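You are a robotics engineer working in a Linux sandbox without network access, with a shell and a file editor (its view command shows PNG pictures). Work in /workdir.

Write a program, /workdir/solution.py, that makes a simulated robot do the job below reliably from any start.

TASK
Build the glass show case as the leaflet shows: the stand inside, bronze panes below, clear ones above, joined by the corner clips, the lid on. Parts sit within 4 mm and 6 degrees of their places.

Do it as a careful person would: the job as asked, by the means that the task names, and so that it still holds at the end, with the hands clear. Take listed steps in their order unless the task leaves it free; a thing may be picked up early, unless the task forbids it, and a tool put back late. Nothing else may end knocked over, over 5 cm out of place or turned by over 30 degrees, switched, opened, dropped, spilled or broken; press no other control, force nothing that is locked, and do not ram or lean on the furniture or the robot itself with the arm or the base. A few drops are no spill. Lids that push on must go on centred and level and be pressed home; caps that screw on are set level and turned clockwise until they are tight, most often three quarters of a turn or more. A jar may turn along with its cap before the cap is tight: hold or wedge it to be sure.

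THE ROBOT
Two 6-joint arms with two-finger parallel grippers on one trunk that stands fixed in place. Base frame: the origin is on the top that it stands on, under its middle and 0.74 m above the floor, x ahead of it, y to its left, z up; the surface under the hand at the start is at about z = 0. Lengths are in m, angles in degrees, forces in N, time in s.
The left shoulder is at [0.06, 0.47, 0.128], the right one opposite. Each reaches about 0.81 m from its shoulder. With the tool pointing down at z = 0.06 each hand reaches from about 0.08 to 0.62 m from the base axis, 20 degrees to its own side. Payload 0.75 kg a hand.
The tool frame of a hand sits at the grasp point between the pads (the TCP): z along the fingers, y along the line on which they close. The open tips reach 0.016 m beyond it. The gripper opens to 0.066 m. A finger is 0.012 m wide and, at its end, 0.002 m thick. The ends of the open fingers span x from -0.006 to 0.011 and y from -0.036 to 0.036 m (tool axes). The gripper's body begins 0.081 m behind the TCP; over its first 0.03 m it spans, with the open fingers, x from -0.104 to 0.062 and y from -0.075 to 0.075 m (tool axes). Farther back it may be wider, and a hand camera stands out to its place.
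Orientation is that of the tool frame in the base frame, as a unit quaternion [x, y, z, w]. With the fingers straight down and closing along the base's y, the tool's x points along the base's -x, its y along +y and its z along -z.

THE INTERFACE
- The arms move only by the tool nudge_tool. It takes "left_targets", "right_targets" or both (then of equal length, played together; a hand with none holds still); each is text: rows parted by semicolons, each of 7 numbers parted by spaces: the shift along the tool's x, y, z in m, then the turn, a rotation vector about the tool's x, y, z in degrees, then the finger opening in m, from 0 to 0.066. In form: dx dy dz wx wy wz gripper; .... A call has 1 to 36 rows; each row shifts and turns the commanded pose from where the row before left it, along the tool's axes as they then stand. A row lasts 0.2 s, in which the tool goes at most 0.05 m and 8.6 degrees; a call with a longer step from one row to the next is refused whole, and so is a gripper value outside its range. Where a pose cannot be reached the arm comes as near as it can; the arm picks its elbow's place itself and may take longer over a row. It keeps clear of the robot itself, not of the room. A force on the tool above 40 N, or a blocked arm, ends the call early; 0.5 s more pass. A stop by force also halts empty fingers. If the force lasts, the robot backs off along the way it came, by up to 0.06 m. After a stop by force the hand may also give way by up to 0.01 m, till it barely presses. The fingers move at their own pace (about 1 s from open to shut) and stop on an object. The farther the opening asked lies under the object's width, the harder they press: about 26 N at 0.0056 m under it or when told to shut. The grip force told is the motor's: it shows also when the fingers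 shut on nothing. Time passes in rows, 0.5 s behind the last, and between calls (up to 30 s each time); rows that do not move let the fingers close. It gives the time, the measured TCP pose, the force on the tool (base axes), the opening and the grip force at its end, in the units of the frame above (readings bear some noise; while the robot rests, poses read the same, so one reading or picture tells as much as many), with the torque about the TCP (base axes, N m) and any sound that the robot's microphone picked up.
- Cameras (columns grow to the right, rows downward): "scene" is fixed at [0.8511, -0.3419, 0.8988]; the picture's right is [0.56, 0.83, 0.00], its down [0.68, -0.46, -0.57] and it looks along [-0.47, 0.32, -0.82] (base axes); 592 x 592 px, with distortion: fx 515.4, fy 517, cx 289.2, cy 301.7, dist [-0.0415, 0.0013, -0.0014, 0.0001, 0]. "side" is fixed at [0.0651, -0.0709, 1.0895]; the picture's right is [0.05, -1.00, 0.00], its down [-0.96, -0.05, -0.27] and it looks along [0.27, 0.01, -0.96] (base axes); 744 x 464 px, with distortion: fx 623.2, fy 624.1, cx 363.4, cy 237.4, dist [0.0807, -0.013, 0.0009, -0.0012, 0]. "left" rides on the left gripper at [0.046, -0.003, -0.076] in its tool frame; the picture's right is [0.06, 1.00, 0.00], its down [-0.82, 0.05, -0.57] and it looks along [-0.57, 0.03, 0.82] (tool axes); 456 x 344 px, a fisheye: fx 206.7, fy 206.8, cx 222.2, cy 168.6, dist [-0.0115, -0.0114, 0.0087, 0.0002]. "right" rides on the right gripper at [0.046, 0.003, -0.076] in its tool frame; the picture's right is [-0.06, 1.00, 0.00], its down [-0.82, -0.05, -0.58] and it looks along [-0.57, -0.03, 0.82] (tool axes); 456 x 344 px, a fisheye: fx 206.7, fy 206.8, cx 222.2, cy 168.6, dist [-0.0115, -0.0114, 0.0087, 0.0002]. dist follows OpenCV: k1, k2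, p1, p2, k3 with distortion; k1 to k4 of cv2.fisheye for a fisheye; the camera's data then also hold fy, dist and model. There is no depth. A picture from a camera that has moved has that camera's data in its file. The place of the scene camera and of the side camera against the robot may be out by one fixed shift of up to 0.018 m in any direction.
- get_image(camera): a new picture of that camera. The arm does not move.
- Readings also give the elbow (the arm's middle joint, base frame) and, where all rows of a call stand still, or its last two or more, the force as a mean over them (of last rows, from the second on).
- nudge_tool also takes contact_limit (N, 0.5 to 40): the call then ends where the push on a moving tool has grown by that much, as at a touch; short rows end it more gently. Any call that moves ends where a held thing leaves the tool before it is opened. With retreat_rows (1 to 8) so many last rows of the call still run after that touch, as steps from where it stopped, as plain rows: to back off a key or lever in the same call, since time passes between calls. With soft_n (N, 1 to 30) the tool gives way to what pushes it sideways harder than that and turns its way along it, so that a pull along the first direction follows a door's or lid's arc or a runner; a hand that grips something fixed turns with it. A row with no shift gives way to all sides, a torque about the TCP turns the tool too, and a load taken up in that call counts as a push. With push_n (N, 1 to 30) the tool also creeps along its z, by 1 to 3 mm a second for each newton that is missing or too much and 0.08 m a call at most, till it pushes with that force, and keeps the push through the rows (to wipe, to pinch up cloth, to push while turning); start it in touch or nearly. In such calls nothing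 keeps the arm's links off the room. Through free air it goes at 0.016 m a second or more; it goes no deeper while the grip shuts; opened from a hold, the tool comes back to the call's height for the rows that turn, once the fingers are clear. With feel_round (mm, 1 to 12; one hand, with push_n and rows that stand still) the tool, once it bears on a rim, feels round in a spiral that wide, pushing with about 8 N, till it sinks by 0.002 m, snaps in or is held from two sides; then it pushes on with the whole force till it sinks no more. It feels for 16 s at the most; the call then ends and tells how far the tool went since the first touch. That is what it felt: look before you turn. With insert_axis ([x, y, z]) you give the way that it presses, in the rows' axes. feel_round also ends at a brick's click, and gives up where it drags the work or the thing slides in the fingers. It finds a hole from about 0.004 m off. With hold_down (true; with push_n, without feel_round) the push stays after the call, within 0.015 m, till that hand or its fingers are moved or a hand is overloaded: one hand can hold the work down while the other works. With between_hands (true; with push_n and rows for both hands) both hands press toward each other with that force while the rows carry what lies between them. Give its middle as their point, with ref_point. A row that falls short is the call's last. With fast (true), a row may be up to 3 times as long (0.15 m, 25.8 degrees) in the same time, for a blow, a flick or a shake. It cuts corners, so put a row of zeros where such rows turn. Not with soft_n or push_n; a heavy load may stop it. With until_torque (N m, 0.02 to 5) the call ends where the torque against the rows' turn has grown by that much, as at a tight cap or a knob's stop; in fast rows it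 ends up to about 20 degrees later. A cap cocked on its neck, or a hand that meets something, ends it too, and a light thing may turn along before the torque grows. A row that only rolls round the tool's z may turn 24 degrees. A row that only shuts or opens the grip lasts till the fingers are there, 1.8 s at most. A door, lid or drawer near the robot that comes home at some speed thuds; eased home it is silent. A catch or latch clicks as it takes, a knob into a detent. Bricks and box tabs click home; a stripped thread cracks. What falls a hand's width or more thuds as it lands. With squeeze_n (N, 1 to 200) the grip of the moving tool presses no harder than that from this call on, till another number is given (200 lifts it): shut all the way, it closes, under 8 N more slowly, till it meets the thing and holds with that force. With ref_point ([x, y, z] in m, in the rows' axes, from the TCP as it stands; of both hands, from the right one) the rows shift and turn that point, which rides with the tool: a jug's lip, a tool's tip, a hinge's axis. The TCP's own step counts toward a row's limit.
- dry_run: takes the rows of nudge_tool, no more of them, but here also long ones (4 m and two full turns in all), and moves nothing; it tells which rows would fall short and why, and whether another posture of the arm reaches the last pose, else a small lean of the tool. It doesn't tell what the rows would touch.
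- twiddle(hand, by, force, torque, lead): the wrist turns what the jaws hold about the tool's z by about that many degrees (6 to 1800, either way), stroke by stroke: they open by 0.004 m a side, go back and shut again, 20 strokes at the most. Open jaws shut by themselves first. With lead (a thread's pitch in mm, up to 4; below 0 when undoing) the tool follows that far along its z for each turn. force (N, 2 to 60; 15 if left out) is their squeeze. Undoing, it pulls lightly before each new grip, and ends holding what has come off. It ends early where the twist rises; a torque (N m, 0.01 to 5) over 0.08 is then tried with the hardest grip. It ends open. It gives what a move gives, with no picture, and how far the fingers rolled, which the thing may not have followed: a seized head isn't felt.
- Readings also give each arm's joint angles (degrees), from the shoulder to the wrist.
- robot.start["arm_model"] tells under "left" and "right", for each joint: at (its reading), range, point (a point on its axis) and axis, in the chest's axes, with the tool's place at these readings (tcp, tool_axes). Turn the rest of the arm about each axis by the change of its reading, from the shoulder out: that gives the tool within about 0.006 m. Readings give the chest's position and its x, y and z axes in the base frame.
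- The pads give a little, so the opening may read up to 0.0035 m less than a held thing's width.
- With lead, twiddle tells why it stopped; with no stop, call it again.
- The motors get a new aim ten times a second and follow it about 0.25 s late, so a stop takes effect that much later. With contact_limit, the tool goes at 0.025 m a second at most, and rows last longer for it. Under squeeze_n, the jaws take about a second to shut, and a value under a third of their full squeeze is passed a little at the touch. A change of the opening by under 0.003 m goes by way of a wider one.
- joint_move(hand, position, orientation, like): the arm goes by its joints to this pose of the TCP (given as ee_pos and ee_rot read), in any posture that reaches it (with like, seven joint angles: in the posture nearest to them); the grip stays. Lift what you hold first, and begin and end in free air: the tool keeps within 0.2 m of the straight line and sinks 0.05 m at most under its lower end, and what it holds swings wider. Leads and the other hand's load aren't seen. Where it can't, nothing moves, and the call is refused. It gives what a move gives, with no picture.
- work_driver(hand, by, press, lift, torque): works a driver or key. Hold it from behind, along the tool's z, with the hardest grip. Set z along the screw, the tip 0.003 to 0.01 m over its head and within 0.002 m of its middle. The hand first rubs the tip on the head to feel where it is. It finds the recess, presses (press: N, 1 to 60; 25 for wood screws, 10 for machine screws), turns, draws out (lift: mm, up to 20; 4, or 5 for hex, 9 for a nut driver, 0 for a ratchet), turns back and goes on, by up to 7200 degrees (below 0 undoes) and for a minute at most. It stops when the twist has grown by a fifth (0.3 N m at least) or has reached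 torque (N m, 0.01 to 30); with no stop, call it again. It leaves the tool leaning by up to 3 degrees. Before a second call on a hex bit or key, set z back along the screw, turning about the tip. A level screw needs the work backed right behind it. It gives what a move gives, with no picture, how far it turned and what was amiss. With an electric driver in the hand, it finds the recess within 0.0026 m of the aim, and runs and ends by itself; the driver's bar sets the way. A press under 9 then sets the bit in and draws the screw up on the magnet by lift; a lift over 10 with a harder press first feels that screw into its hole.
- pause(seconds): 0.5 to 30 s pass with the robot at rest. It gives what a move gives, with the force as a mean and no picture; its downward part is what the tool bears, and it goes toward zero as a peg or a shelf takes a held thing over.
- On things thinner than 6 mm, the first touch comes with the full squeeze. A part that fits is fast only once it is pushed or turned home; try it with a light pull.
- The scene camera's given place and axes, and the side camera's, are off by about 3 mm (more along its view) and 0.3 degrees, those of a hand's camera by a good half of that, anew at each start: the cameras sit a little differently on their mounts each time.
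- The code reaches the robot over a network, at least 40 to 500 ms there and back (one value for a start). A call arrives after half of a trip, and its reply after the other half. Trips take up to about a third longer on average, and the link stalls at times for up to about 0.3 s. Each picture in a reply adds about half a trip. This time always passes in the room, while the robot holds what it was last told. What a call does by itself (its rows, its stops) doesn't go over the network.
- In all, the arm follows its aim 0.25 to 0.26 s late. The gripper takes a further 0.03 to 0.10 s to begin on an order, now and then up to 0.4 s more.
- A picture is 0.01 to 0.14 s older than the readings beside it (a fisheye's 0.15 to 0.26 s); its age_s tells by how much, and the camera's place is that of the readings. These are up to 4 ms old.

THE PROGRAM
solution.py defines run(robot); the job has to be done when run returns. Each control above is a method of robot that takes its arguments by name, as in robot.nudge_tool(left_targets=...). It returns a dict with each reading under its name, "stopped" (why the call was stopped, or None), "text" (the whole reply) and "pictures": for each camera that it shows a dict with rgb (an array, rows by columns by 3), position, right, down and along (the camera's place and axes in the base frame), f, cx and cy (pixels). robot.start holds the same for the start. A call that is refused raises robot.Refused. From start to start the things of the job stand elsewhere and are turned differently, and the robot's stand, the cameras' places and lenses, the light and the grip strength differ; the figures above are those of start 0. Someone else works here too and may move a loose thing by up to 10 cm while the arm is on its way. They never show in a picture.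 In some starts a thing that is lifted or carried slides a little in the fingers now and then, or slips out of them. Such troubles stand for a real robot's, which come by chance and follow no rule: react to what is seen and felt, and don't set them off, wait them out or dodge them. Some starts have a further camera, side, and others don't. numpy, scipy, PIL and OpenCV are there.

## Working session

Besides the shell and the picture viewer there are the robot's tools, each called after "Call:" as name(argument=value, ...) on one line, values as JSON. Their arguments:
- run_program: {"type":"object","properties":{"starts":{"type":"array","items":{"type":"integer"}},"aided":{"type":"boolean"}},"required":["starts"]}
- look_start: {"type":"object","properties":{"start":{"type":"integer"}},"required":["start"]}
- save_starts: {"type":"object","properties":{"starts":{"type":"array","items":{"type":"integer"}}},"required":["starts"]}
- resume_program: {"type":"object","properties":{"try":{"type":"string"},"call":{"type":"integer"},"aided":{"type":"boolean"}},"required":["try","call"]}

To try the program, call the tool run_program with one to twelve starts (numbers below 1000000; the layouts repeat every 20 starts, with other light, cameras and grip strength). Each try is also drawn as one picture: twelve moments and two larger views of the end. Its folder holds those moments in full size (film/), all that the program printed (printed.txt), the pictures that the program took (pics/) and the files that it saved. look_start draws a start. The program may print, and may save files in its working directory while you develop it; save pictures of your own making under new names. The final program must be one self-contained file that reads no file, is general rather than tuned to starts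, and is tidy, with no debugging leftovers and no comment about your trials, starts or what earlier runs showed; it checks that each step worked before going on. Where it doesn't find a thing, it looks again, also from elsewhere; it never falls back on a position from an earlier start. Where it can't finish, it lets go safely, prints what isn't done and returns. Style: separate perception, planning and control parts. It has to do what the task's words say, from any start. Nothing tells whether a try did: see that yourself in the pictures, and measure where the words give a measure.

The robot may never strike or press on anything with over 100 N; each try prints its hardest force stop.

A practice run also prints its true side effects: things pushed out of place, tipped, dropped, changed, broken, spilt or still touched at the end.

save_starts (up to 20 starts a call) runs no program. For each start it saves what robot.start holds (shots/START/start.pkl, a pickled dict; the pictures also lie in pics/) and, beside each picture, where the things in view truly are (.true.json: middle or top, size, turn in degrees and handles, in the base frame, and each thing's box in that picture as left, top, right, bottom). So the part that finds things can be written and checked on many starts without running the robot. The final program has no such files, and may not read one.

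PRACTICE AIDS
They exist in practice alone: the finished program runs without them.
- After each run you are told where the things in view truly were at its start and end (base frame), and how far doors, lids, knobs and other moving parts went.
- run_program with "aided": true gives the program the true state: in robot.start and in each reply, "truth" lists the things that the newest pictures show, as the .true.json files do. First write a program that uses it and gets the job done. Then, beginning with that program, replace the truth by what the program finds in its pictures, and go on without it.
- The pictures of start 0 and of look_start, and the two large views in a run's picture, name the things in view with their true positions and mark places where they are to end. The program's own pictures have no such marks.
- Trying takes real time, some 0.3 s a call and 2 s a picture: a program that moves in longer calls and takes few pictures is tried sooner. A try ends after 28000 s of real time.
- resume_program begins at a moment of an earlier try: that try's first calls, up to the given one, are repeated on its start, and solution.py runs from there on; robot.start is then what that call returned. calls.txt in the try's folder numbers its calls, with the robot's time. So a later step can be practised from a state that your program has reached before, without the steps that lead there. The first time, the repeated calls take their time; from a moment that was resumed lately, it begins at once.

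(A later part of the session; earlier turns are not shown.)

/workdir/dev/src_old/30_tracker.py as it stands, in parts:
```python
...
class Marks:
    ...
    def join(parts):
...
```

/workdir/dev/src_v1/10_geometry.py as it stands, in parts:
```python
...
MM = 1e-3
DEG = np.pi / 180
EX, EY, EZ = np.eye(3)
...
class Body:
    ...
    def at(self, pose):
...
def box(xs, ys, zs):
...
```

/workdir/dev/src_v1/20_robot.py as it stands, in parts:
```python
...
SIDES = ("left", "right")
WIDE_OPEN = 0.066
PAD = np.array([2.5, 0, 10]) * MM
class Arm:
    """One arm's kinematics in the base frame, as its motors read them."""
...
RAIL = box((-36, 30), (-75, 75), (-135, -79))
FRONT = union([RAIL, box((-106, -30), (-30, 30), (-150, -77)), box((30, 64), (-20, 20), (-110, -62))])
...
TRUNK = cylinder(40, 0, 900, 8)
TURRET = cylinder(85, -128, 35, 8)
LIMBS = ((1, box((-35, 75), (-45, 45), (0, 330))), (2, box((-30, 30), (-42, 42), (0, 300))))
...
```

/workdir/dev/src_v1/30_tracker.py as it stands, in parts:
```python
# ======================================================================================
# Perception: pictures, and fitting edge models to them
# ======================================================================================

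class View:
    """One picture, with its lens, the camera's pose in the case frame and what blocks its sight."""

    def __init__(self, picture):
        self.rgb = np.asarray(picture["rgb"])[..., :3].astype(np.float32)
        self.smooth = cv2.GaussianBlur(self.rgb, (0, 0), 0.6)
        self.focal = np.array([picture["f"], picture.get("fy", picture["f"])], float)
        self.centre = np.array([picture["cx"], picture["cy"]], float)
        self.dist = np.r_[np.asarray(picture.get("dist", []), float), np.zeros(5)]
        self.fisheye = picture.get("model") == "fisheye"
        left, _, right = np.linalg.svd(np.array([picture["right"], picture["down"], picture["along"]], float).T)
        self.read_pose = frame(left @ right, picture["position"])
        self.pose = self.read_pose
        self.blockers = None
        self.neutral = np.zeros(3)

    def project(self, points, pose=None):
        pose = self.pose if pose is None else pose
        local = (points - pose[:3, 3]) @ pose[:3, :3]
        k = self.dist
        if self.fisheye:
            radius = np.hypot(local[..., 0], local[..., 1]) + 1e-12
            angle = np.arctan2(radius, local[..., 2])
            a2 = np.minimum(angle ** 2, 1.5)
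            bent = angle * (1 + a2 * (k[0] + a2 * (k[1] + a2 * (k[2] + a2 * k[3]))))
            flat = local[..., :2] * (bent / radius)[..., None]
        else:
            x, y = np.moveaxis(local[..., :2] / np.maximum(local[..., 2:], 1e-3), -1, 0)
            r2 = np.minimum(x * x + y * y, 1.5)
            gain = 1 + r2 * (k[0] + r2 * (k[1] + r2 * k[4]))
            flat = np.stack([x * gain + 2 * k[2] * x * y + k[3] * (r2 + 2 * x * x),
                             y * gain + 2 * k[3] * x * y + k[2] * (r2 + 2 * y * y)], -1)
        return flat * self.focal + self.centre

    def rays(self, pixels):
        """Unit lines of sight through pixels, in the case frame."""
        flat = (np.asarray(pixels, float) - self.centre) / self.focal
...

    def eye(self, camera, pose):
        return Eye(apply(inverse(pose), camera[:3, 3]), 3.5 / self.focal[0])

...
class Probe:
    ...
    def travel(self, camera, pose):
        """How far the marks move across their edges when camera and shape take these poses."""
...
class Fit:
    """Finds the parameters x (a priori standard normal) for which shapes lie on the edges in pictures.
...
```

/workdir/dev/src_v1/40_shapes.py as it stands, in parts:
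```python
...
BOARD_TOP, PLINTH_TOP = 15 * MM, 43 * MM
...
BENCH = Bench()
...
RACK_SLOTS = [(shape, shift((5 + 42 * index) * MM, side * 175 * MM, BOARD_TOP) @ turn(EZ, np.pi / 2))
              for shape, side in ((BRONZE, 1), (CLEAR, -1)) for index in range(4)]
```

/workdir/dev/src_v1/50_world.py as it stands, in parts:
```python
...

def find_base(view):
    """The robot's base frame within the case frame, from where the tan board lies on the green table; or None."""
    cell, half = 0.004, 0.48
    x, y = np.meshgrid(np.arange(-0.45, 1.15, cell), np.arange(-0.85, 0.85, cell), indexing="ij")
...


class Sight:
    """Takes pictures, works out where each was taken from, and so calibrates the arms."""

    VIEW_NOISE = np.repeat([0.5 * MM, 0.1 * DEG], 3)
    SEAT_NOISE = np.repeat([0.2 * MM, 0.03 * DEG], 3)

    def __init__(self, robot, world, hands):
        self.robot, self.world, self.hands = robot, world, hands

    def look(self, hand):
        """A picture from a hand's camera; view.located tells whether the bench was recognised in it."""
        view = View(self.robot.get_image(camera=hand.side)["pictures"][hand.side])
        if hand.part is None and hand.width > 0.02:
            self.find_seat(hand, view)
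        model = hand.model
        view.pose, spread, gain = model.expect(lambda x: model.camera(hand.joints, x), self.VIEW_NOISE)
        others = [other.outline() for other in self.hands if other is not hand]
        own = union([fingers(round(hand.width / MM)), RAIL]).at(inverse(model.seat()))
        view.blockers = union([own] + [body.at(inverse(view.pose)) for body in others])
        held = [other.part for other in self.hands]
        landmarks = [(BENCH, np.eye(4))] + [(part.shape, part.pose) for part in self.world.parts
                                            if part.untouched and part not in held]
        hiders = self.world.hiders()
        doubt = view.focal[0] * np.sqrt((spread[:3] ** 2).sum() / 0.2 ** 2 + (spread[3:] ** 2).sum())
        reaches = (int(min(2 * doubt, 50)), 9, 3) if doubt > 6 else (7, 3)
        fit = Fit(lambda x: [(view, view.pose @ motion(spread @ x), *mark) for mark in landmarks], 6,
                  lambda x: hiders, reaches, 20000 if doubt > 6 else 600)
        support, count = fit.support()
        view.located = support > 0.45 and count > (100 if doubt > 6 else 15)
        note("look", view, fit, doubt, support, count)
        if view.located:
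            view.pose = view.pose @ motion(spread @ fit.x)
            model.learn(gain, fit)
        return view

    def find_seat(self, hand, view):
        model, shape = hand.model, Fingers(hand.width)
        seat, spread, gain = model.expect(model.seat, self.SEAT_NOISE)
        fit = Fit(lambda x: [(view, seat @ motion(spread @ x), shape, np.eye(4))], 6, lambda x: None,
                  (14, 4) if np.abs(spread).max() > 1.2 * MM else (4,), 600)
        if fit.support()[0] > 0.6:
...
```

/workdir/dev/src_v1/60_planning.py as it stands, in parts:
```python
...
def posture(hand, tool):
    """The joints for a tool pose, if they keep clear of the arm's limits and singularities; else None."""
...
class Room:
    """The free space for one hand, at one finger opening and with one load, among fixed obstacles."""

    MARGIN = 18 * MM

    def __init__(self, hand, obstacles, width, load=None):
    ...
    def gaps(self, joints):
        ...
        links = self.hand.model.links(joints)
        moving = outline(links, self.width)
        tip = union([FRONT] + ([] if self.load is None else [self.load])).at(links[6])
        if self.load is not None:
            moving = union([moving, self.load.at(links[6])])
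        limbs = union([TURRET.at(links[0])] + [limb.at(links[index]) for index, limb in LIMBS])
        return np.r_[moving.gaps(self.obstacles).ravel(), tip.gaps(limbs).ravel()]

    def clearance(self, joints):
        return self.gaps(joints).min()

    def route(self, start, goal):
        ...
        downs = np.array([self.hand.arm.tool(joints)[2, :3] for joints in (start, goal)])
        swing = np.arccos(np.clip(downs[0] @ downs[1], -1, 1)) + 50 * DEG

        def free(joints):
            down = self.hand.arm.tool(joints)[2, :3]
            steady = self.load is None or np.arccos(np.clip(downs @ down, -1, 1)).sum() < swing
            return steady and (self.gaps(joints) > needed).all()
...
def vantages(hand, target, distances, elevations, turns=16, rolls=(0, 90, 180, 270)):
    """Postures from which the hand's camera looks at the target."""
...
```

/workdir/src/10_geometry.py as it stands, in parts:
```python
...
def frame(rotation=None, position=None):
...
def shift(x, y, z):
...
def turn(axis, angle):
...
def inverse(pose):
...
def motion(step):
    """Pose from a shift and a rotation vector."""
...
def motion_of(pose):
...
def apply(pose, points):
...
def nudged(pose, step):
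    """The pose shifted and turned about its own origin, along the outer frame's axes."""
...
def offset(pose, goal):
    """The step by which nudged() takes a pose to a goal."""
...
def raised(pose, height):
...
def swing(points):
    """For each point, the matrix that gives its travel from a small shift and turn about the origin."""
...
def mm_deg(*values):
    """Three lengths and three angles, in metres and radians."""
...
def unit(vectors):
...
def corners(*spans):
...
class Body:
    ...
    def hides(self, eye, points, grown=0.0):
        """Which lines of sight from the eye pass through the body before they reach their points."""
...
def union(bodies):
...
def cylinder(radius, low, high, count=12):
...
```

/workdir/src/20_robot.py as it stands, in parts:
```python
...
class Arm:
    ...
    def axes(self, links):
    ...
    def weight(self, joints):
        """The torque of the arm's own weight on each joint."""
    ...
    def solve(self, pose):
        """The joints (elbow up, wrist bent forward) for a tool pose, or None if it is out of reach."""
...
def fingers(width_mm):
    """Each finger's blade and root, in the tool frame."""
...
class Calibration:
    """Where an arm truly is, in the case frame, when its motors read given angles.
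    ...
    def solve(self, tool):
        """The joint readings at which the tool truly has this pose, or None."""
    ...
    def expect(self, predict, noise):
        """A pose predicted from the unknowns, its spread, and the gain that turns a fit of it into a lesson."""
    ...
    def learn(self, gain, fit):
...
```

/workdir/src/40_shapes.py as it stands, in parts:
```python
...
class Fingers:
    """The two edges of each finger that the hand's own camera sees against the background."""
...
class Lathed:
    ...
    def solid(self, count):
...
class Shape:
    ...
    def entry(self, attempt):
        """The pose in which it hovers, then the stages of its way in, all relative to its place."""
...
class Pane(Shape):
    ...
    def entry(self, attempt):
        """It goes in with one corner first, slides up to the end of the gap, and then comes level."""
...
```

View /workdir/v/a.png

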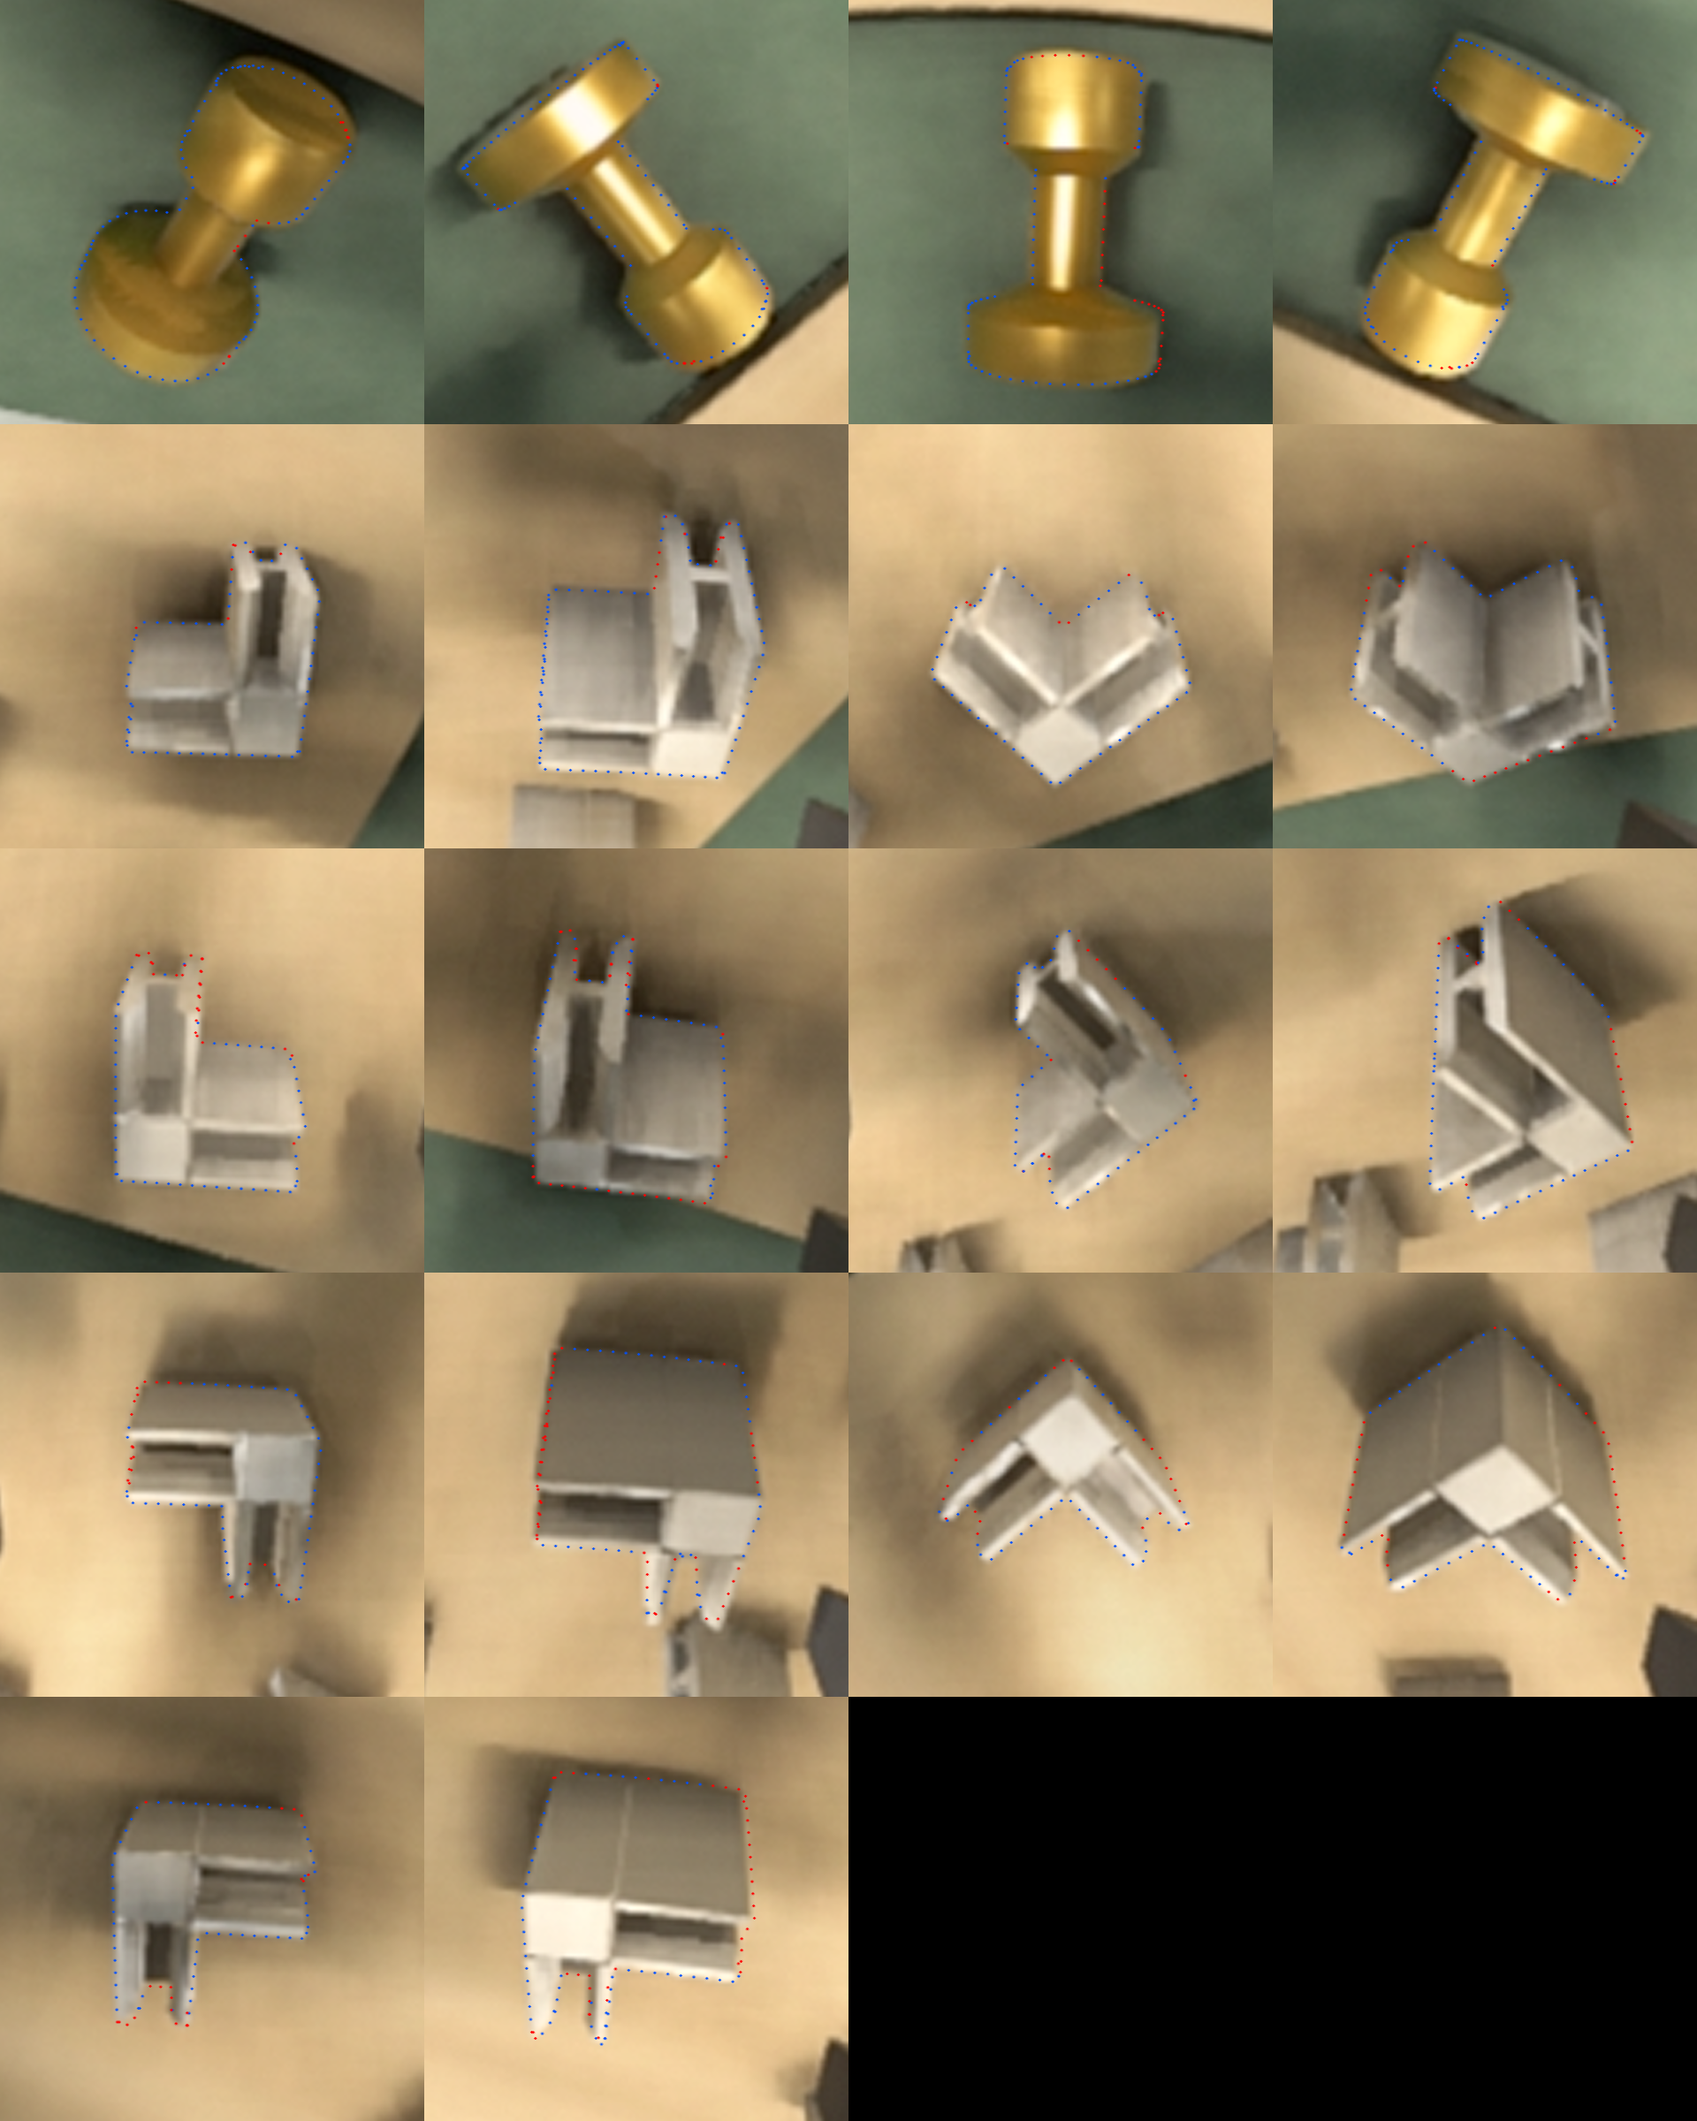

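```bash
cd /workdir; python3 - <<'E'
s=open('src/50_world.py').read()
fb=s[s.index('def find_base'):s.index('class Sight')]
open('src/50_world.py','w').write('''# ======================================================================================
# Perception: what is where
# ======================================================================================

class Trouble(Exception):
    """A step could not be done as planned."""


class Part:
    """One piece of the case. It is racked, lies about, is held, or is built in and then has a place."""

    def __init__(self, shape, pose, racked=False):
        self.shape, self.pose, self.racked = shape, pose, racked
        self.place = None

    def body(self):
        return self.shape.body.at(self.pose)

    def rest(self):
        """The index of the rest that is nearest to how it lies."""
        ups = np.array([[(rest @ twin)[2, :3] for twin in self.shape.twins] for rest in self.shape.rests])
        return (ups @ self.pose[2, :3]).max(1).argmax()


class World:
    def __init__(self, base):
        self.base = base
        self.parts = [Part(shape, pose, racked=True) for shape, pose in RACK_SLOTS]
        self.unexplored = [box((-300, 400), (-700, 700), (0, 75))]

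    def obstacles(self, without=()):
        parts = [part.body() for part in self.parts if part not in without]
        return union([BENCH.body, TRUNK.at(self.base)] + parts + self.unexplored)

    def hiders(self, without=()):
        parts = [part.shape.solid.at(part.pose) for part in self.parts if part.shape.opaque and part not in without]
        return union([BENCH.hiders, TRUNK.at(self.base)] + parts)

    def spare(self, shape):
        return [part for part in self.parts if part.shape is shape and part.place is None]

    def built(self):
        return [part for part in self.parts if part.place is not None]

    def open_places(self, shape):
        taken = [part.place[:3, 3] for part in self.built() if part.shape is shape]
        return [place for place in shape.places if all(np.abs(place[:3, 3] - other).max() > MM for other in taken)]

    def bearers(self, shape, place):
        """The built-in parts that a part goes into or onto at this place, each with the key that meets it."""
        return [(part, key) for key in apply(place, shape.keys) for part in self.built() if part.shape is not shape
                and shape.body.at(place).gaps(part.shape.body.at(part.place)).min() < 2 * MM
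                and part.shape.body.at(part.place).hides(key, key[None] + MM * EZ, 3 * MM)[0]]

    def seat_for(self, shape, place):
        """The place, moved along with the parts that bear it as they now stand."""
        rows, misses = [np.diag(1 / mm_deg(5, 5, 5, 0.3, 0.3, 1.5))], [np.zeros(6)]
        for part, key in self.bearers(shape, place):
            weights = part.shape.binds[:, None] * part.place[:3, :3].T / (0.5 * MM)
            rows.append(weights @ swing([key - place[:3, 3]])[0])
            misses.append(weights @ (apply(part.pose @ inverse(part.place), key) - key))
        return nudged(place, np.linalg.lstsq(np.concatenate(rows), np.concatenate(misses), rcond=None)[0])


'''+fb+'''class Sight:
    """Takes pictures, works out where each was taken from, and measures parts in them."""

    VIEW_NOISE = mm_deg(0.5, 0.5, 0.5, 0.1, 0.1, 0.1)
    SEAT_NOISE = mm_deg(0.2, 0.2, 0.2, 0.03, 0.03, 0.03)

    def __init__(self, robot, world, hands):
        self.robot, self.world, self.hands = robot, world, hands

    def look(self, hand):
        """A picture from a hand's camera. If the bench is recognised in it, that also calibrates the arm."""
        view = View(self.robot.get_image(camera=hand.side)["pictures"][hand.side])
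        if hand.part is None and hand.width > 0.02:
            self.find_seat(hand, view)
        model, view.hand = hand.model, hand
        view.pose, view.spread, gain = model.expect(lambda x: model.camera(hand.joints, x), self.VIEW_NOISE)
        others = [other.outline() for other in self.hands if other is not hand]
        own = union([fingers(round(hand.width / MM)), RAIL]).at(inverse(model.seat()))
        view.blockers = union([own] + [body.at(inverse(view.pose)) for body in others])
        landmarks = [(BENCH, np.eye(4))] + [(part.shape, part.pose) for part in self.world.parts if part.racked]
        hiders = self.world.hiders()
        doubt = view.doubt(view.spread, 0.2)
        fit = Fit(lambda x: [(view, view.pose @ motion(view.spread @ x), *mark) for mark in landmarks], 6,
                  lambda x: hiders, (int(min(2 * doubt, 50)), 9, 3) if doubt > 6 else (7, 3), 20000 if doubt > 6 else 600)
        support, count = fit.support()
        view.located = support > (0.45 if doubt > 6 else 0.35) and count > (100 if doubt > 6 else 15)
        if view.located:
            view.pose = view.pose @ motion(view.spread @ fit.x)
            view.spread = view.spread @ np.linalg.cholesky(fit.covariance)
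            model.learn(gain, fit)
            hand.carry()
        return view

    def find_seat(self, hand, view):
        model, shape = hand.model, Fingers(hand.width)
        seat, spread, gain = model.expect(model.seat, self.SEAT_NOISE)
        fit = Fit(lambda x: [(view, seat @ motion(spread @ x), shape, np.eye(4))], 6, lambda x: None,
                  (14, 4) if np.abs(spread).max() > 1.2 * MM else (4,), 600)
        if fit.support()[0] > 0.6:
            model.learn(gain, fit)

    def measure(self, views, guesses, reach=9):
        """Fits parts to pictures. guesses: for each part a pose, and its spread along the part's own axes.

        Gives for each part its pose, the share of its edges that were found, and their number.
        """
        parts = list(guesses)
        still = self.world.hiders(parts)
        riders = {view.hand.part: index for index, view in enumerate(views) if view.hand is not None}

        def poses(x):
            steps = x.reshape(-1, 6)
            cameras = [view.pose @ motion(view.spread @ step) for view, step in zip(views, steps)]
            found = [pose @ motion(spread @ step) for (pose, spread), step in zip(guesses.values(), steps[len(views):])]
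            return cameras, [cameras[riders[part]] @ inverse(views[riders[part]].pose) @ pose if part in riders else pose
                             for part, pose in zip(parts, found)]

        def layout(x):
            cameras, found = poses(x)
            return [(view, camera, part.shape, pose)
                    for part, pose in zip(parts, found) for view, camera in zip(views, cameras)]

        def hiders(x):
            return union([still] + [part.shape.solid.at(pose) for part, pose in zip(parts, poses(x)[1]) if part.shape.opaque])

        fit = Fit(layout, 6 * (len(views) + len(parts)), hiders, (reach, 5, 3) if reach > 9 else (reach, 3), 300 * reach)
        return {part: Finding(pose, *fit.support(index * len(views) + np.arange(len(views))))
                for index, (part, pose) in enumerate(zip(parts, poses(fit.x)[1]))}


Finding = collections.namedtuple("Finding", "pose support count")


def spread_about(pose, pivot, sigmas):
    """The spread of a part's pose, in its own axes, from independent shifts and turns along a pivot's axes."""
    relative = inverse(pose) @ pivot
    rotation = relative[:3, :3]
    return np.block([[rotation, np.cross(relative[:3, 3], rotation.T).T], [np.zeros((3, 3)), rotation]]) * sigmas


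''')
def sub(f,a,b):
    s=open(f).read();assert a in s,(f,a);open(f,'w').write(s.replace(a,b,1))
sub('src/30_tracker.py','''        self.pose = self.read_pose
        self.blockers = None
''','''        self.pose, self.spread, self.located = self.read_pose, None, False
        self.hand = self.blockers = None
''')
sub('src/30_tracker.py','''    def eye(self, camera, pose):''','''    def doubt(self, spread, distance):
        """By how many pixels things at that distance may be off, for a spread of the camera's pose."""
        return self.focal[0] * np.sqrt((spread[:3] ** 2).sum() / distance ** 2 + (spread[3:] ** 2).sum())

    def eye(self, camera, pose):''')
s=open('src/60_planning.py').read()
s=s.replace('''    MARGIN = 18 * MM
''','''    MARGIN = 16 * MM
    ALLOWANCE = np.array([0, 4, 0, 4, 4, 4, 4, 4, 6, 6]) * MM
''').replace('''        moving = outline(links, self.width)
        tip = union([FRONT] + ([] if self.load is None else [self.load])).at(links[6])
        if self.load is not None:
            moving = union([moving, self.load.at(links[6])])
        limbs = union([TURRET.at(links[0])] + [limb.at(links[index]) for index, limb in LIMBS])
        return np.r_[moving.gaps(self.obstacles).ravel(), tip.gaps(limbs).ravel()]
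''','''        limbs = union([TURRET.at(links[0])] + [limb.at(links[index]) for index, limb in LIMBS])
        gaps = [outline(links, self.width).gaps(self.obstacles) - self.ALLOWANCE[:, None], FRONT.at(links[6]).gaps(limbs)]
        if self.load is not None:
            gaps.append(self.load.at(links[6]).gaps(union([self.obstacles, limbs])))
        return np.concatenate([gap.ravel() for gap in gaps])
''').replace('swing = np.arccos','sway = np.arccos').replace('.sum() < swing','.sum() < sway')
open('src/60_planning.py','w').write(s)
E
cat > src/65_choices.py <<'E'
def awkwardness(joints):
    """How near a posture is to a stretched elbow and to the wrist's limits, where the arm is least exact."""
    elbow, twist, pitch, roll = np.degrees(joints[2:])
    excess = [(60 - elbow) / 20, (pitch - 103) / 15, (35 - pitch) / 15, (abs(roll) - 145) / 20, (abs(twist) - 120) / 30]
    return (np.maximum(excess, 0) ** 2).sum()


def vantage(hand, obstacles, hiders, points, known, distances=(0.16, 0.2, 0.25, 0.31), elevations=(12, 25, 38, 52, 68)):
    """Postures from which the points are measured best, the best first.

    known: for each point, the information on its position that other cameras give.
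    """
    ranked = []
    for joints in vantages(hand, points.mean(0), distances, elevations):
        eye = hand.model.camera(joints)[:3, 3]
        variance = np.trace(np.linalg.inv(known + sight_information(eye, points, hiders)), axis1=1, axis2=2)
        ranked.append((np.log(variance).mean() + 0.4 * travel(joints, hand.joints) + 0.05 * awkwardness(joints), joints))
    room = Room(hand, obstacles, hand.width)
    return (joints for _, joints in sorted(ranked, key=lambda item: item[0]) if room.clearance(joints) > room.MARGIN)


def sight_information(eye, points, hiders):
    """For each point, how well a camera at eye fixes its position."""
    sight = points - eye
    weights = ~hiders.hides(eye, points - 3 * MM * unit(sight)) / (0.002 ** 2 * (sight ** 2).sum(1))
    across = np.eye(3) - np.einsum("ni,nj->nij", unit(sight), unit(sight))
    return weights[:, None, None] * across + np.eye(3) / (4 * MM) ** 2


Transfer = collections.namedtuple("Transfer", "cost hand part grip goal final")


def headroom(part_top, tool, width):
    """How far the hand must rise for its fingertips to clear a height."""
    return part_top + 14 * MM - apply(tool, fingers(round(width / MM)).points)[:, 2].min()


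def ground(body):
    """The height of what lies under a body: the board or the table; None if it is on the board's edge."""
    points = body.points[:, :2]
    low, high = BENCH.RIM.min(0)[:2], BENCH.RIM.max(0)[:2]
    if (points > low + 8 * MM).all() and (points < high - 8 * MM).all():
        return BOARD_TOP
    return 0.0 if ((points.max(0) < low - 12 * MM) | (points.min(0) > high + 12 * MM)).any() else None


class Planner:
    """Chooses the hand, the grip and the goal for moving one part."""

    def __init__(self, world, hands, part):
        self.world, self.hands, self.part, self.shape = world, hands, part, part.shape
        self.obstacles = world.obstacles([part])
        self.known = {}

    def strain(self, hand, grip, pose, carried=0.0):
        """The cost of reaching down to a part in this pose, and of holding it this much higher; inf if it cannot be."""
        tool, opening = pose @ grip.tool, min(WIDE_OPEN, grip.width + self.shape.play)
        key = (hand.side, grip.width, carried, (tool.round(4) + 0).tobytes())
        if key not in self.known:
            self.known[key] = np.inf
            low = posture(hand, tool) if tool[2, 2] < -0.3 and abs(tool[2, 1]) < 0.2 else None
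            if low is not None:
                rise = max(carried, headroom(apply(pose, self.shape.body.points)[:, 2].max(), tool, opening))
                high = posture(hand, raised(tool, rise))
                room = Room(hand, self.obstacles, opening)
                clearance = -1 if high is None else min(room.clearance(low), room.clearance(high))
                if clearance > 2 * MM:
                    lean = np.arccos(min(1, -tool[2, 2]))
                    self.known[key] = awkwardness(low) + (4 * MM / clearance) ** 2 + 0.7 * lean ** 2 + 0.2 * awkwardness(high)
        return self.known[key]

    def holds(self, pose):
        """The ways in which a part in this pose can be taken."""
        ways = [(self.strain(hand, grip, pose), hand, grip) for hand in self.hands for grip in self.shape.grips]
        return sorted((way for way in ways if way[0] < np.inf), key=lambda way: way[0])

    def best(self, holds, goals, final):
        best = Transfer(np.inf, None, self.part, None, None, final)
        for cost, hand, grip in holds:
            if cost < best.cost:
                for goal in goals:
                    total = 0.6 * cost + self.strain(hand, grip, goal, self.shape.depth + 26 * MM if final else 0.0)
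                    if total < best.cost:
                        best = Transfer(total, hand, self.part, grip, goal, final)
        return best

    def direct(self, places, pose=None):
        """The best way straight to one of the places."""
        holds = self.holds(self.part.pose if pose is None else pose)
        return self.best(holds, [place @ twin for place in places for twin in self.shape.twins], True)

    def free_spots(self):
        """Where the part could be set down for a new grip, the roomiest first."""
        radius = np.linalg.norm(self.shape.body.at(self.shape.rests[-1]).points[:, :2], axis=1).max() / MM
        others = union([BENCH.racks, BENCH.plinth, BENCH.leaflet, BENCH.walls, TRUNK.at(self.world.base)]
                       + [part.body() for part in self.world.parts if part is not self.part])
        shoulders = np.array([apply(hand.model.base(), hand.arm.shoulder)[:2] for hand in self.hands])
        spots = []
        for x, y in corners(np.arange(-0.1, 0.33, 0.02), np.arange(-0.56, 0.57, 0.02)):
            reach = np.linalg.norm(shoulders - (x, y), axis=1).min()
            way = np.linalg.norm(self.part.pose[:2, 3] - (x, y))
            if 0.22 < reach < 0.42 and way < 0.45:
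                column = cylinder(radius, 0, 60, 8).at(shift(x, y, 0))
                height, room = ground(column), column.gaps(others).min()
                if height is not None and room > 20 * MM:
                    spots.append((abs(reach - 0.3) + 0.1 * way - 2 * min(room, 0.07), x, y, height))
        chosen = []
        for _, *spot in sorted(spots):
            if all(np.linalg.norm(np.subtract(spot, other)) > 0.07 for other in chosen):
                chosen.append(spot)
        return chosen[:4]

    def regrip(self, places):
        """A way to set the part down so that it can then be built in, or at least lies more nearly right."""
        holds, now = self.holds(self.part.pose), self.part.rest()
        best = Transfer(np.inf, None, self.part, None, None, False)
        for spot in self.free_spots():
            for index, rest in enumerate(self.shape.rests[:now + 1]):
                for yaw in np.arange(0, 360, 30) * DEG:
                    pose = shift(*spot) @ turn(EZ, yaw) @ rest
                    twins = [pose @ twin for twin in self.shape.twins if abs((pose @ twin)[2, 1] * pose[2, 1]) < 9]
                    first = self.best(holds[:40], twins, False)
                    if first.cost < best.cost:
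                        after = min(self.direct(places, pose).cost, 8 + 4 * index if index < now else np.inf)
                        if first.cost + after < best.cost:
                            best = first._replace(cost=first.cost + after)
            if best.cost < 5:
                break
        return best


def choose(world, hands, shape):
    """The next transfer of a part of this shape."""
    planners, places = [Planner(world, hands, part) for part in world.spare(shape)], world.open_places(shape)
    ways = [[planner.direct([place]) for place in places] for planner in planners]
    costs = np.minimum([[way.cost for way in row] for row in ways], 20)
    pairs = list(zip(*linear_sum_assignment(costs)))
    row, column = min(pairs, key=lambda pair: (costs[pair] > 10, pair[1] if isinstance(shape, Pane) else costs[pair]))
    if costs[row, column] < 10 or not shape.rests:
        return ways[row][column]
    return min(ways[row][column], planners[row].regrip([places[column]]), key=lambda way: way.cost)


E
cat > src/70_control.py <<'E'
# ======================================================================================
# Control
# ======================================================================================

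class Hand:
    """One arm with its gripper: sends it along joint paths, making up for sag and friction."""

    FRICTION = np.radians([0.13, 0.95, 0.45, 0.18, 0.2, 0.2])
    SAG = np.radians([0, 0.16, 0.13, 0.5, 0.2, 0.5])
    FINE_STEP = np.radians([1.0, 0.25, 0.35, 1.5, 1.0, 2.0])

    def __init__(self, robot, side, base, hands):
        self.robot, self.side, self.hands = robot, side, hands
        self.arm = Arm(side, robot.start)
        self.model = Calibration(self.arm, base)
        self.part = self.hold = None
        self.read(robot.start)
        self.aim, self.opening = self.joints, WIDE_OPEN
        self.heading, self.bias = np.zeros(6), np.zeros(6)

    def read(self, reply):
        self.joints, self.width = self.arm.read(reply), reply[self.side + "_width"]
        self.carry()

    def carry(self):
        if self.part is not None:
            self.part.pose = self.tool() @ self.hold

    def tool(self):
        return self.model.tool(self.joints)

    def outline(self, joints=None):
        links = self.model.links(self.joints if joints is None else joints)
        return union([outline(links, self.width), TURRET.at(links[0])])

    def sag(self, joints):
        return self.SAG * self.arm.weight(joints) + self.bias

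    def take_reply(self, reply):
        for hand in self.hands:
            hand.read(reply)

    def synchronise(self):
        """Sets the commanded pose, which the rows build on, to a known one where the hand stands."""
        aim = self.joints - self.sag(self.joints)
        pose = self.arm.tool(aim)
        like = np.insert(np.degrees(aim * self.arm.signs), 2, 0)
        self.take_reply(self.robot.joint_move(hand=self.side, position=pose[:3, 3].tolist(), like=like.tolist(),
                                              orientation=Rotation.from_matrix(pose[:3, :3]).as_quat().tolist()))
        self.aim, self.heading = aim, np.zeros(6)

    def send(self, aims):
        """Plays one row for each aim."""
        for first in range(0, len(aims), 36):
            poses = [self.arm.tool(aim) for aim in [self.aim] + aims[first:first + 36]]
            steps = [motion_of(inverse(one) @ other) / np.repeat([1, DEG], 3) for one, other in zip(poses, poses[1:])]
            rows = "; ".join(" ".join(f"{value:.7f}" for value in [*step, self.opening]) for step in steps)
            reply = self.robot.nudge_tool(**{self.side + "_targets": rows})
            self.aim = aims[first:first + 36][-1]
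            self.take_reply(reply)
            if reply["stopped"] or "out of reach" in reply["text"]:
                self.synchronise()
                raise Trouble(f"the {self.side} arm: {reply['stopped'] or 'out of reach'}")

    def steer(self, step):
        """Notes which way each joint will bear on its friction after a step."""
        self.heading = np.clip(self.heading + step / (0.06 * DEG), -1, 1)

    def play(self, path, free, rest=1):
        """Goes through postures, one for each row; in free air it learns how far the joints fall short."""
        aims, start = [], self.joints
        for before, joints in zip([start] + path, path):
            self.steer(joints - before)
            aims.append(joints - self.sag(joints) + self.heading * self.FRICTION)
        self.send(aims + aims[-1:] * rest)
        if free:
            self.bias = self.bias + 0.4 * np.clip(self.joints - path[-1], -DEG, DEG)

    def follow(self, waypoints):
        """Goes through joint waypoints in free air, easing in and out at each."""
        path = [self.joints]
        for waypoint in waypoints:
            path += self.leg(path[-1], waypoint)
        self.play(path[1:], True)

    def leg(self, start, end):
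        """Rows between two postures that keep well within what a row may move."""
        count = 1
        while True:
            shares = np.linspace(0, 1, count + 1)
            shares = shares - 0.6 * np.sin(2 * np.pi * shares) / (2 * np.pi) * min(1, 6 / count)
            path = [start + share * (end - start) for share in shares]
            poses = [self.arm.tool(joints) for joints in path]
            steps = np.array([offset(one, other) for one, other in zip(poses, poses[1:])])
            excess = (np.linalg.norm(steps.reshape(-1, 2, 3), axis=2) / (0.032, 6.2 * DEG)).max()
            if excess <= 1:
                return path[1:]
            count = max(count + 1, int(count * excess))

    def glide(self, tools, pace=4 * MM, free=False, rest=1):
        """Goes in straight lines through tool poses."""
        path = []
        for before, tool in zip([self.tool()] + tools, tools):
            step = offset(before, tool)
            count = int(max(np.linalg.norm(step[:3]), 0.15 * np.linalg.norm(step[3:])) / pace) + 1
            path += [self.model.solve(nudged(before, step * share / count)) for share in range(1, count + 1)]
        if any(joints is None for joints in path):
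            raise Trouble(f"the {self.side} arm cannot reach that far")
        self.play(path, free, rest)

    def misses(self, tool, points):
        return apply(tool, points) - apply(self.tool(), points)

    def settle(self, tool, points, tolerance):
        """Brings points of the tool frame over their goals, mainly with the joints that have little friction."""
        for _ in range(3):
            misses = self.misses(tool, points)
            if np.abs(misses / (1, 1, 3.5)).max() < tolerance:
                return
            jacobian = np.kron(np.eye(2), self.model.base()[:3, :3]) @ self.arm.jacobian(self.joints)
            weights = 1 / (np.array([0.25, 0.25, 0.8]) * MM * np.sqrt(len(points)))
            rows = weights[:, None] * swing(points @ tool[:3, :3].T) @ jacobian
            rows = np.r_[rows.reshape(-1, 6), jacobian[3:] / (0.6 * DEG), np.diag(1 / self.FINE_STEP)]
            wanted = np.r_[(misses * weights).ravel(), offset(self.tool(), tool)[3:] / (0.6 * DEG), np.zeros(6)]
            step, before = np.linalg.lstsq(rows, wanted, rcond=None)[0], self.heading
            self.steer(step)
            aim = self.aim + step + (self.heading - before) * self.FRICTION
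            jolt = -1.2 * DEG * np.copysign(np.eye(6)[5], self.heading)
            self.send([aim + jolt, aim, aim])
            self.bias += 0.4 * (self.joints - self.aim + self.heading * self.FRICTION - self.sag(self.joints))

    def set_opening(self, opening, rows=1):
        self.opening = float(np.clip(opening, 0, WIDE_OPEN))
        self.send([self.aim] * rows)


E
cat > src/80_job.py <<'E'
# ======================================================================================
# The job
# ======================================================================================

class Builder:
    IN_HAND = mm_deg(2, 0.6, 2, 1.5, 3, 1)
    LYING = mm_deg(3, 3, 0.5, 0.5, 0.5, 5)

    def __init__(self, robot):
        base = find_base(View(robot.start["pictures"]["scene"]))
        self.world, self.hands = World(base), []
        self.hands += [Hand(robot, side, base, self.hands) for side in SIDES]
        self.sight = Sight(robot, self.world, self.hands)

    def other(self, hand):
        return self.hands[1 - self.hands.index(hand)]

    def obstacles(self, hand):
        return union([self.world.obstacles([hand.part]), self.other(hand).outline()])

    def room(self, hand):
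        load = None if hand.part is None else hand.part.shape.body.at(hand.hold)
        return Room(hand, self.obstacles(hand), max(hand.width, hand.opening), load)

    def go(self, hand, choices):
        """Takes the arm to the first of some postures to which there is a way."""
        room = self.room(hand)
        for joints in itertools.islice((joints for joints in choices if joints is not None), 6):
            route = room.route(hand.joints, joints)
            if route is not None:
                return hand.follow(route)
        raise Trouble(f"no free way for the {hand.side} arm")

    def park(self, hand):
        side = 1 if hand.side == "left" else -1
        parked = np.radians([-5 * side, -35, 125, 0, 80, 0])
        if travel(hand.joints, parked) > 0.02:
            self.go(hand, [parked])

    def view_from_above(self, hand, target, distances=(0.25, 0.3), elevations=(55, 70, 85)):
        room = self.room(hand)
        choices = sorted(vantages(hand, target, distances, elevations, 12),
                         key=lambda joints: travel(joints, hand.joints) + 0.1 * awkwardness(joints))
        self.go(hand, (joints for joints in choices if room.clearance(joints) > 25 * MM))
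        return self.sight.look(hand)

    def explore(self):
        for hand in self.hands:
            hand.synchronise()
            self.sight.look(hand)
        views = []
        for hand, side, spots in zip(self.hands, (1, -1), ([(0.02, 0.12), (0.2, 0.3), (0.02, 0.4)], [(0.02, -0.1), (0.05, -0.36)])):
            self.park(self.other(hand))
            for x, y in spots:
                views.append(self.view_from_above(hand, np.array([x, y, 0.03])))
        self.world.parts += find_parts(self, views)
        self.world.unexplored = []

    def fetch(self, transfer):
        hand, part, grip = transfer.hand, transfer.part, transfer.grip
        self.park(self.other(hand))
        hand.opening = min(WIDE_OPEN, grip.width + part.shape.play)
        rise = headroom(part.body().points[:, 2].max(), part.pose @ grip.tool, hand.opening)
        self.go(hand, [posture(hand, raised(part.pose @ grip.tool, rise))])
        view = self.sight.look(hand)
        pivot = frame(None, part.body().points.mean(0))
        spread = np.diag(part.shape.slack) if part.racked else spread_about(part.pose, pivot, self.LYING)
        found = self.sight.measure([view], {part: (part.pose, spread)}, 14)[part]
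        if found.support < 0.25:
            raise Trouble(f"the {part.shape.name} is not where it was")
        part.pose = found.pose
        tool = part.pose @ grip.tool
        hand.glide([raised(tool, rise - 5 * MM)], 10 * MM, True, 0)
        hand.settle(raised(tool, rise - 5 * MM), PAD[None], 1.2 * MM)
        hand.glide([tool], 7 * MM, True, 0)
        hand.settle(tool, PAD[None], 1.2 * MM)
        hand.set_opening(0, 2)
        if not -4.5 * MM < hand.width - grip.width < 2 * MM or hand.width < MM:
            raise Trouble(f"the fingers missed the {part.shape.name}")
        pad = grip.tool @ shift(*PAD)
        slip = motion_of(inverse(pad) @ inverse(part.pose) @ hand.tool() @ shift(*PAD)) * (1, 0, 1, 0, 1, 0)
        hand.part, hand.hold, part.racked = part, inverse(pad @ motion(slip) @ shift(*-PAD)), False
        hand.glide([raised(hand.tool(), 32 * MM)], 7 * MM, True, 0)

    def watch(self, hand, pose):
        """Brings the other hand's camera to where it best sees the held part come to a pose."""
        watcher, part = self.other(hand), hand.part
        low, joints = apply(pose, part.shape.keys), hand.model.solve(pose @ inverse(hand.hold))
        points = np.r_[low, low + part.shape.depth * EZ, part.body().points[::max(1, len(part.body().points) // 8)]]
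        hiders = union([self.world.hiders([part]), hand.outline(), hand.outline(joints)])
        own = union([self.world.hiders([part]), fingers(round(hand.width / MM)).at(hand.tool())])
        known = sight_information(hand.model.camera(hand.joints)[:3, 3], points, own)
        obstacles = union([self.obstacles(watcher), hand.outline(joints)])
        watcher.opening = WIDE_OPEN
        self.go(watcher, vantage(watcher, obstacles, hiders, points, known))

    def survey(self, hand, place):
        """Measures the held part and its bearers with both hands' cameras; gives the pose in which it will sit."""
        part = hand.part
        views = [self.sight.look(each) for each in (hand, self.other(hand))]
        pose = views[0].pose @ inverse(hand.model.seat()) @ hand.hold
        guesses = {part: (pose, spread_about(pose, hand.tool() @ shift(*PAD), self.IN_HAND))}
        guesses.update({bearer: (bearer.place, np.diag(bearer.shape.slack)) for bearer, _ in self.world.bearers(part.shape, place)})
        findings = self.sight.measure(views, guesses, 16)
        for each, found in findings.items():
            each.pose = found.pose
        hand.hold = inverse(hand.tool()) @ part.pose
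        return self.world.seat_for(part.shape, place)

    def insert(self, hand, place):
        part, shape = hand.part, hand.part.shape
        hover = shape.entry(0)[0]
        self.go(hand, [posture(hand, raised(place @ hover @ inverse(hand.hold), 20 * MM))])
        hand.glide([raised(place @ hover @ inverse(hand.hold), 3 * MM)], 6 * MM, True)
        self.watch(hand, place)
        seat = self.survey(hand, place)
        for attempt in range(5):
            hover, stages = shape.entry(attempt)
            for _ in range(3):
                tool, keys = seat @ hover @ inverse(hand.hold), apply(hand.hold, shape.keys)
                error = np.abs(hand.misses(tool, keys) / (1, 1, 3)).max()
                if error > 2 * MM:
                    hand.glide([tool], free=True, rest=0)
                hand.settle(tool, keys, 0.5 * MM)
                if error < 3 * MM:
                    break
                seat = self.survey(hand, place)
            for stage in stages:
                hand.glide([seat @ pose @ inverse(hand.hold) for pose in stage], 2.5 * MM)
                seat = self.survey(hand, place)
                height = apply(inverse(seat) @ part.pose, shape.keys)[:, 2].max()
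                if height > (2 * MM if stage is stages[-1] else shape.depth - 2.5 * MM):
                    break
            else:
                part.place = place
                return
            hand.glide([raised(hand.tool(), shape.depth + 6 * MM - apply(inverse(seat) @ part.pose, shape.keys)[:, 2].min())])
            seat = self.survey(hand, place)
        raise Trouble(f"the {shape.name} would not go in")

    def set_down(self, hand, pose):
        self.go(hand, [posture(hand, raised(pose @ inverse(hand.hold), 30 * MM))])
        self.watch(hand, pose)
        self.survey(hand, pose)
        hand.glide([raised(pose @ inverse(hand.hold), height * MM) for height in (6, -1.5)], 5 * MM)

    def let_go(self, hand):
        part, hand.part = hand.part, None
        hand.set_opening(hand.width + 2 * MM + part.shape.play, 1)
        rise = headroom(part.body().points[:, 2].max(), hand.tool(), hand.opening)
        hand.glide([raised(hand.tool(), rise)], 7 * MM, True)
        view = self.sight.look(self.other(hand))
        if part.place is not None:
            part.pose = self.sight.measure([view], {part: (part.pose, np.diag(2 * part.shape.slack))})[part].pose

    def add(self, shape):
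        transfer = choose(self.world, self.hands, shape)
        if transfer.hand is None:
            raise Trouble(f"no way to move the {shape.name}")
        self.fetch(transfer)
        (self.insert if transfer.final else self.set_down)(transfer.hand, transfer.goal)
        self.let_go(transfer.hand)

    def build(self):
        for shape in BUILD_ORDER:
            while self.world.open_places(shape):
                self.add(shape)
        for hand in self.hands:
            self.park(hand)


def run(robot):
    builder = Builder(robot)
    builder.explore()
    builder.build()
E
python3 - <<'E'
import json,glob
for n in (0,1,2,3,4,8,9,10):
    seen={}
    for f in glob.glob(f'/workdir/shots/{n}/pics/*.true.json'):
        for t in json.load(open(f))['things']:
            if t['name'] in('corner clip','display stand','case lid'): seen[tuple(t['centre'])]=t
    print(n,[(t['name'][-4:],t['centre'],t['yaw'],t['tilt']) for t in seen.values()])
E
```

```text
0 [('tand', [0.546, 0.351, 0.019], 83.0, 83), (' lid', [0.364, -0.406, 0.037], -104.0, 0), ('clip', [0.347, 0.368, 0.031], 16.0, 0), ('clip', [0.307, 0.288, 0.031], 73.0, 0), ('clip', [0.425, 0.382, 0.031], 103.0, 0), ('clip', [0.389, 0.308, 0.031], -12.0, 0)]
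1 [('tand', [0.382, 0.41, 0.019], -172.0, 83), (' lid', [0.307, -0.423, 0.037], -4.0, 0), ('clip', [0.182, 0.337, 0.031], 101.0, 0), ('clip', [0.229, 0.251, 0.031], -44.0, 0), ('clip', [0.339, 0.406, 0.014], 151.0, 90), ('clip', [0.335, 0.245, 0.031], 180.0, 0)]
2 [('tand', [0.499, 0.326, 0.049], -139.0, 0), (' lid', [0.325, -0.379, 0.037], 57.0, 0), ('clip', [0.309, 0.406, 0.031], 150.0, 0), ('clip', [0.29, 0.303, 0.031], 177.0, 0), ('clip', [0.393, 0.444, 0.008], 158.0, 90), ('clip', [0.403, 0.357, 0.031], -133.0, 0)]
3 [('tand', [0.418, 0.312, 0.049], 71.0, 0), (' lid', [0.288, -0.396, 0.037], -175.0, 0), ('clip', [0.233, 0.305, 0.031], 56.0, 0), ('clip', [0.169, 0.299, 0.031], -132.0, 0), ('clip', [0.312, 0.304, 0.031], 68.0, 0), ('clip', [0.335, 0.245, 0.031], -180.0, 0)]
4 [('tand', [0.443, 0.265, 0.049], 168.0, 0), (' lid', [0.29, -0.473, 0.036], -127.0, 9), ('clip', [0.318, 0.399, 0.016], -166.0, 0), ('clip', [0.229, 0.248, 0.031], -92.0, 0), ('clip', [0.336, 0.339, 0.031], 29.0, 0), ('clip', [0.34, 0.235, 0.031], -44.0, 0)]
8 [('tand', [0.445, 0.239, 0.049], -21.0, 0), (' lid', [0.342, -0.467, 0.037], -144.0, 0), ('clip', [0.223, 0.323, 0.031], 51.0, 0), ('clip', [0.266, 0.254, 0.031], 100.0, 0), ('clip', [0.294, 0.412, 0.008], -169.0, 90), ('clip', [0.345, 0.29, 0.031], -28.0, 0)]
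9 [('tand', [0.387, 0.254, 0.049], 132.0, 0), (' lid', [0.298, -0.485, 0.034], 1.0, 10), ('clip', [0.242, 0.396, 0.016], 174.0, 0), ('clip', [0.196, 0.269, 0.031], 113.0, 0), ('clip', [0.303, 0.39, 0.016], -145.0, 0), ('clip', [0.316, 0.264, 0.031], -144.0, 0)]
10 [('tand', [0.404, 0.319, 0.049], 61.0, 0), (' lid', [0.31, -0.426, 0.037], 129.0, 0), ('clip', [0.206, 0.407, 0.014], 24.0, 90), ('clip', [0.243, 0.293, 0.031], 100.0, 0), ('clip', [0.375, 0.403, 0.016], 120.0, 0), ('clip', [0.324, 0.269, 0.031], 102.0, 0)]
```

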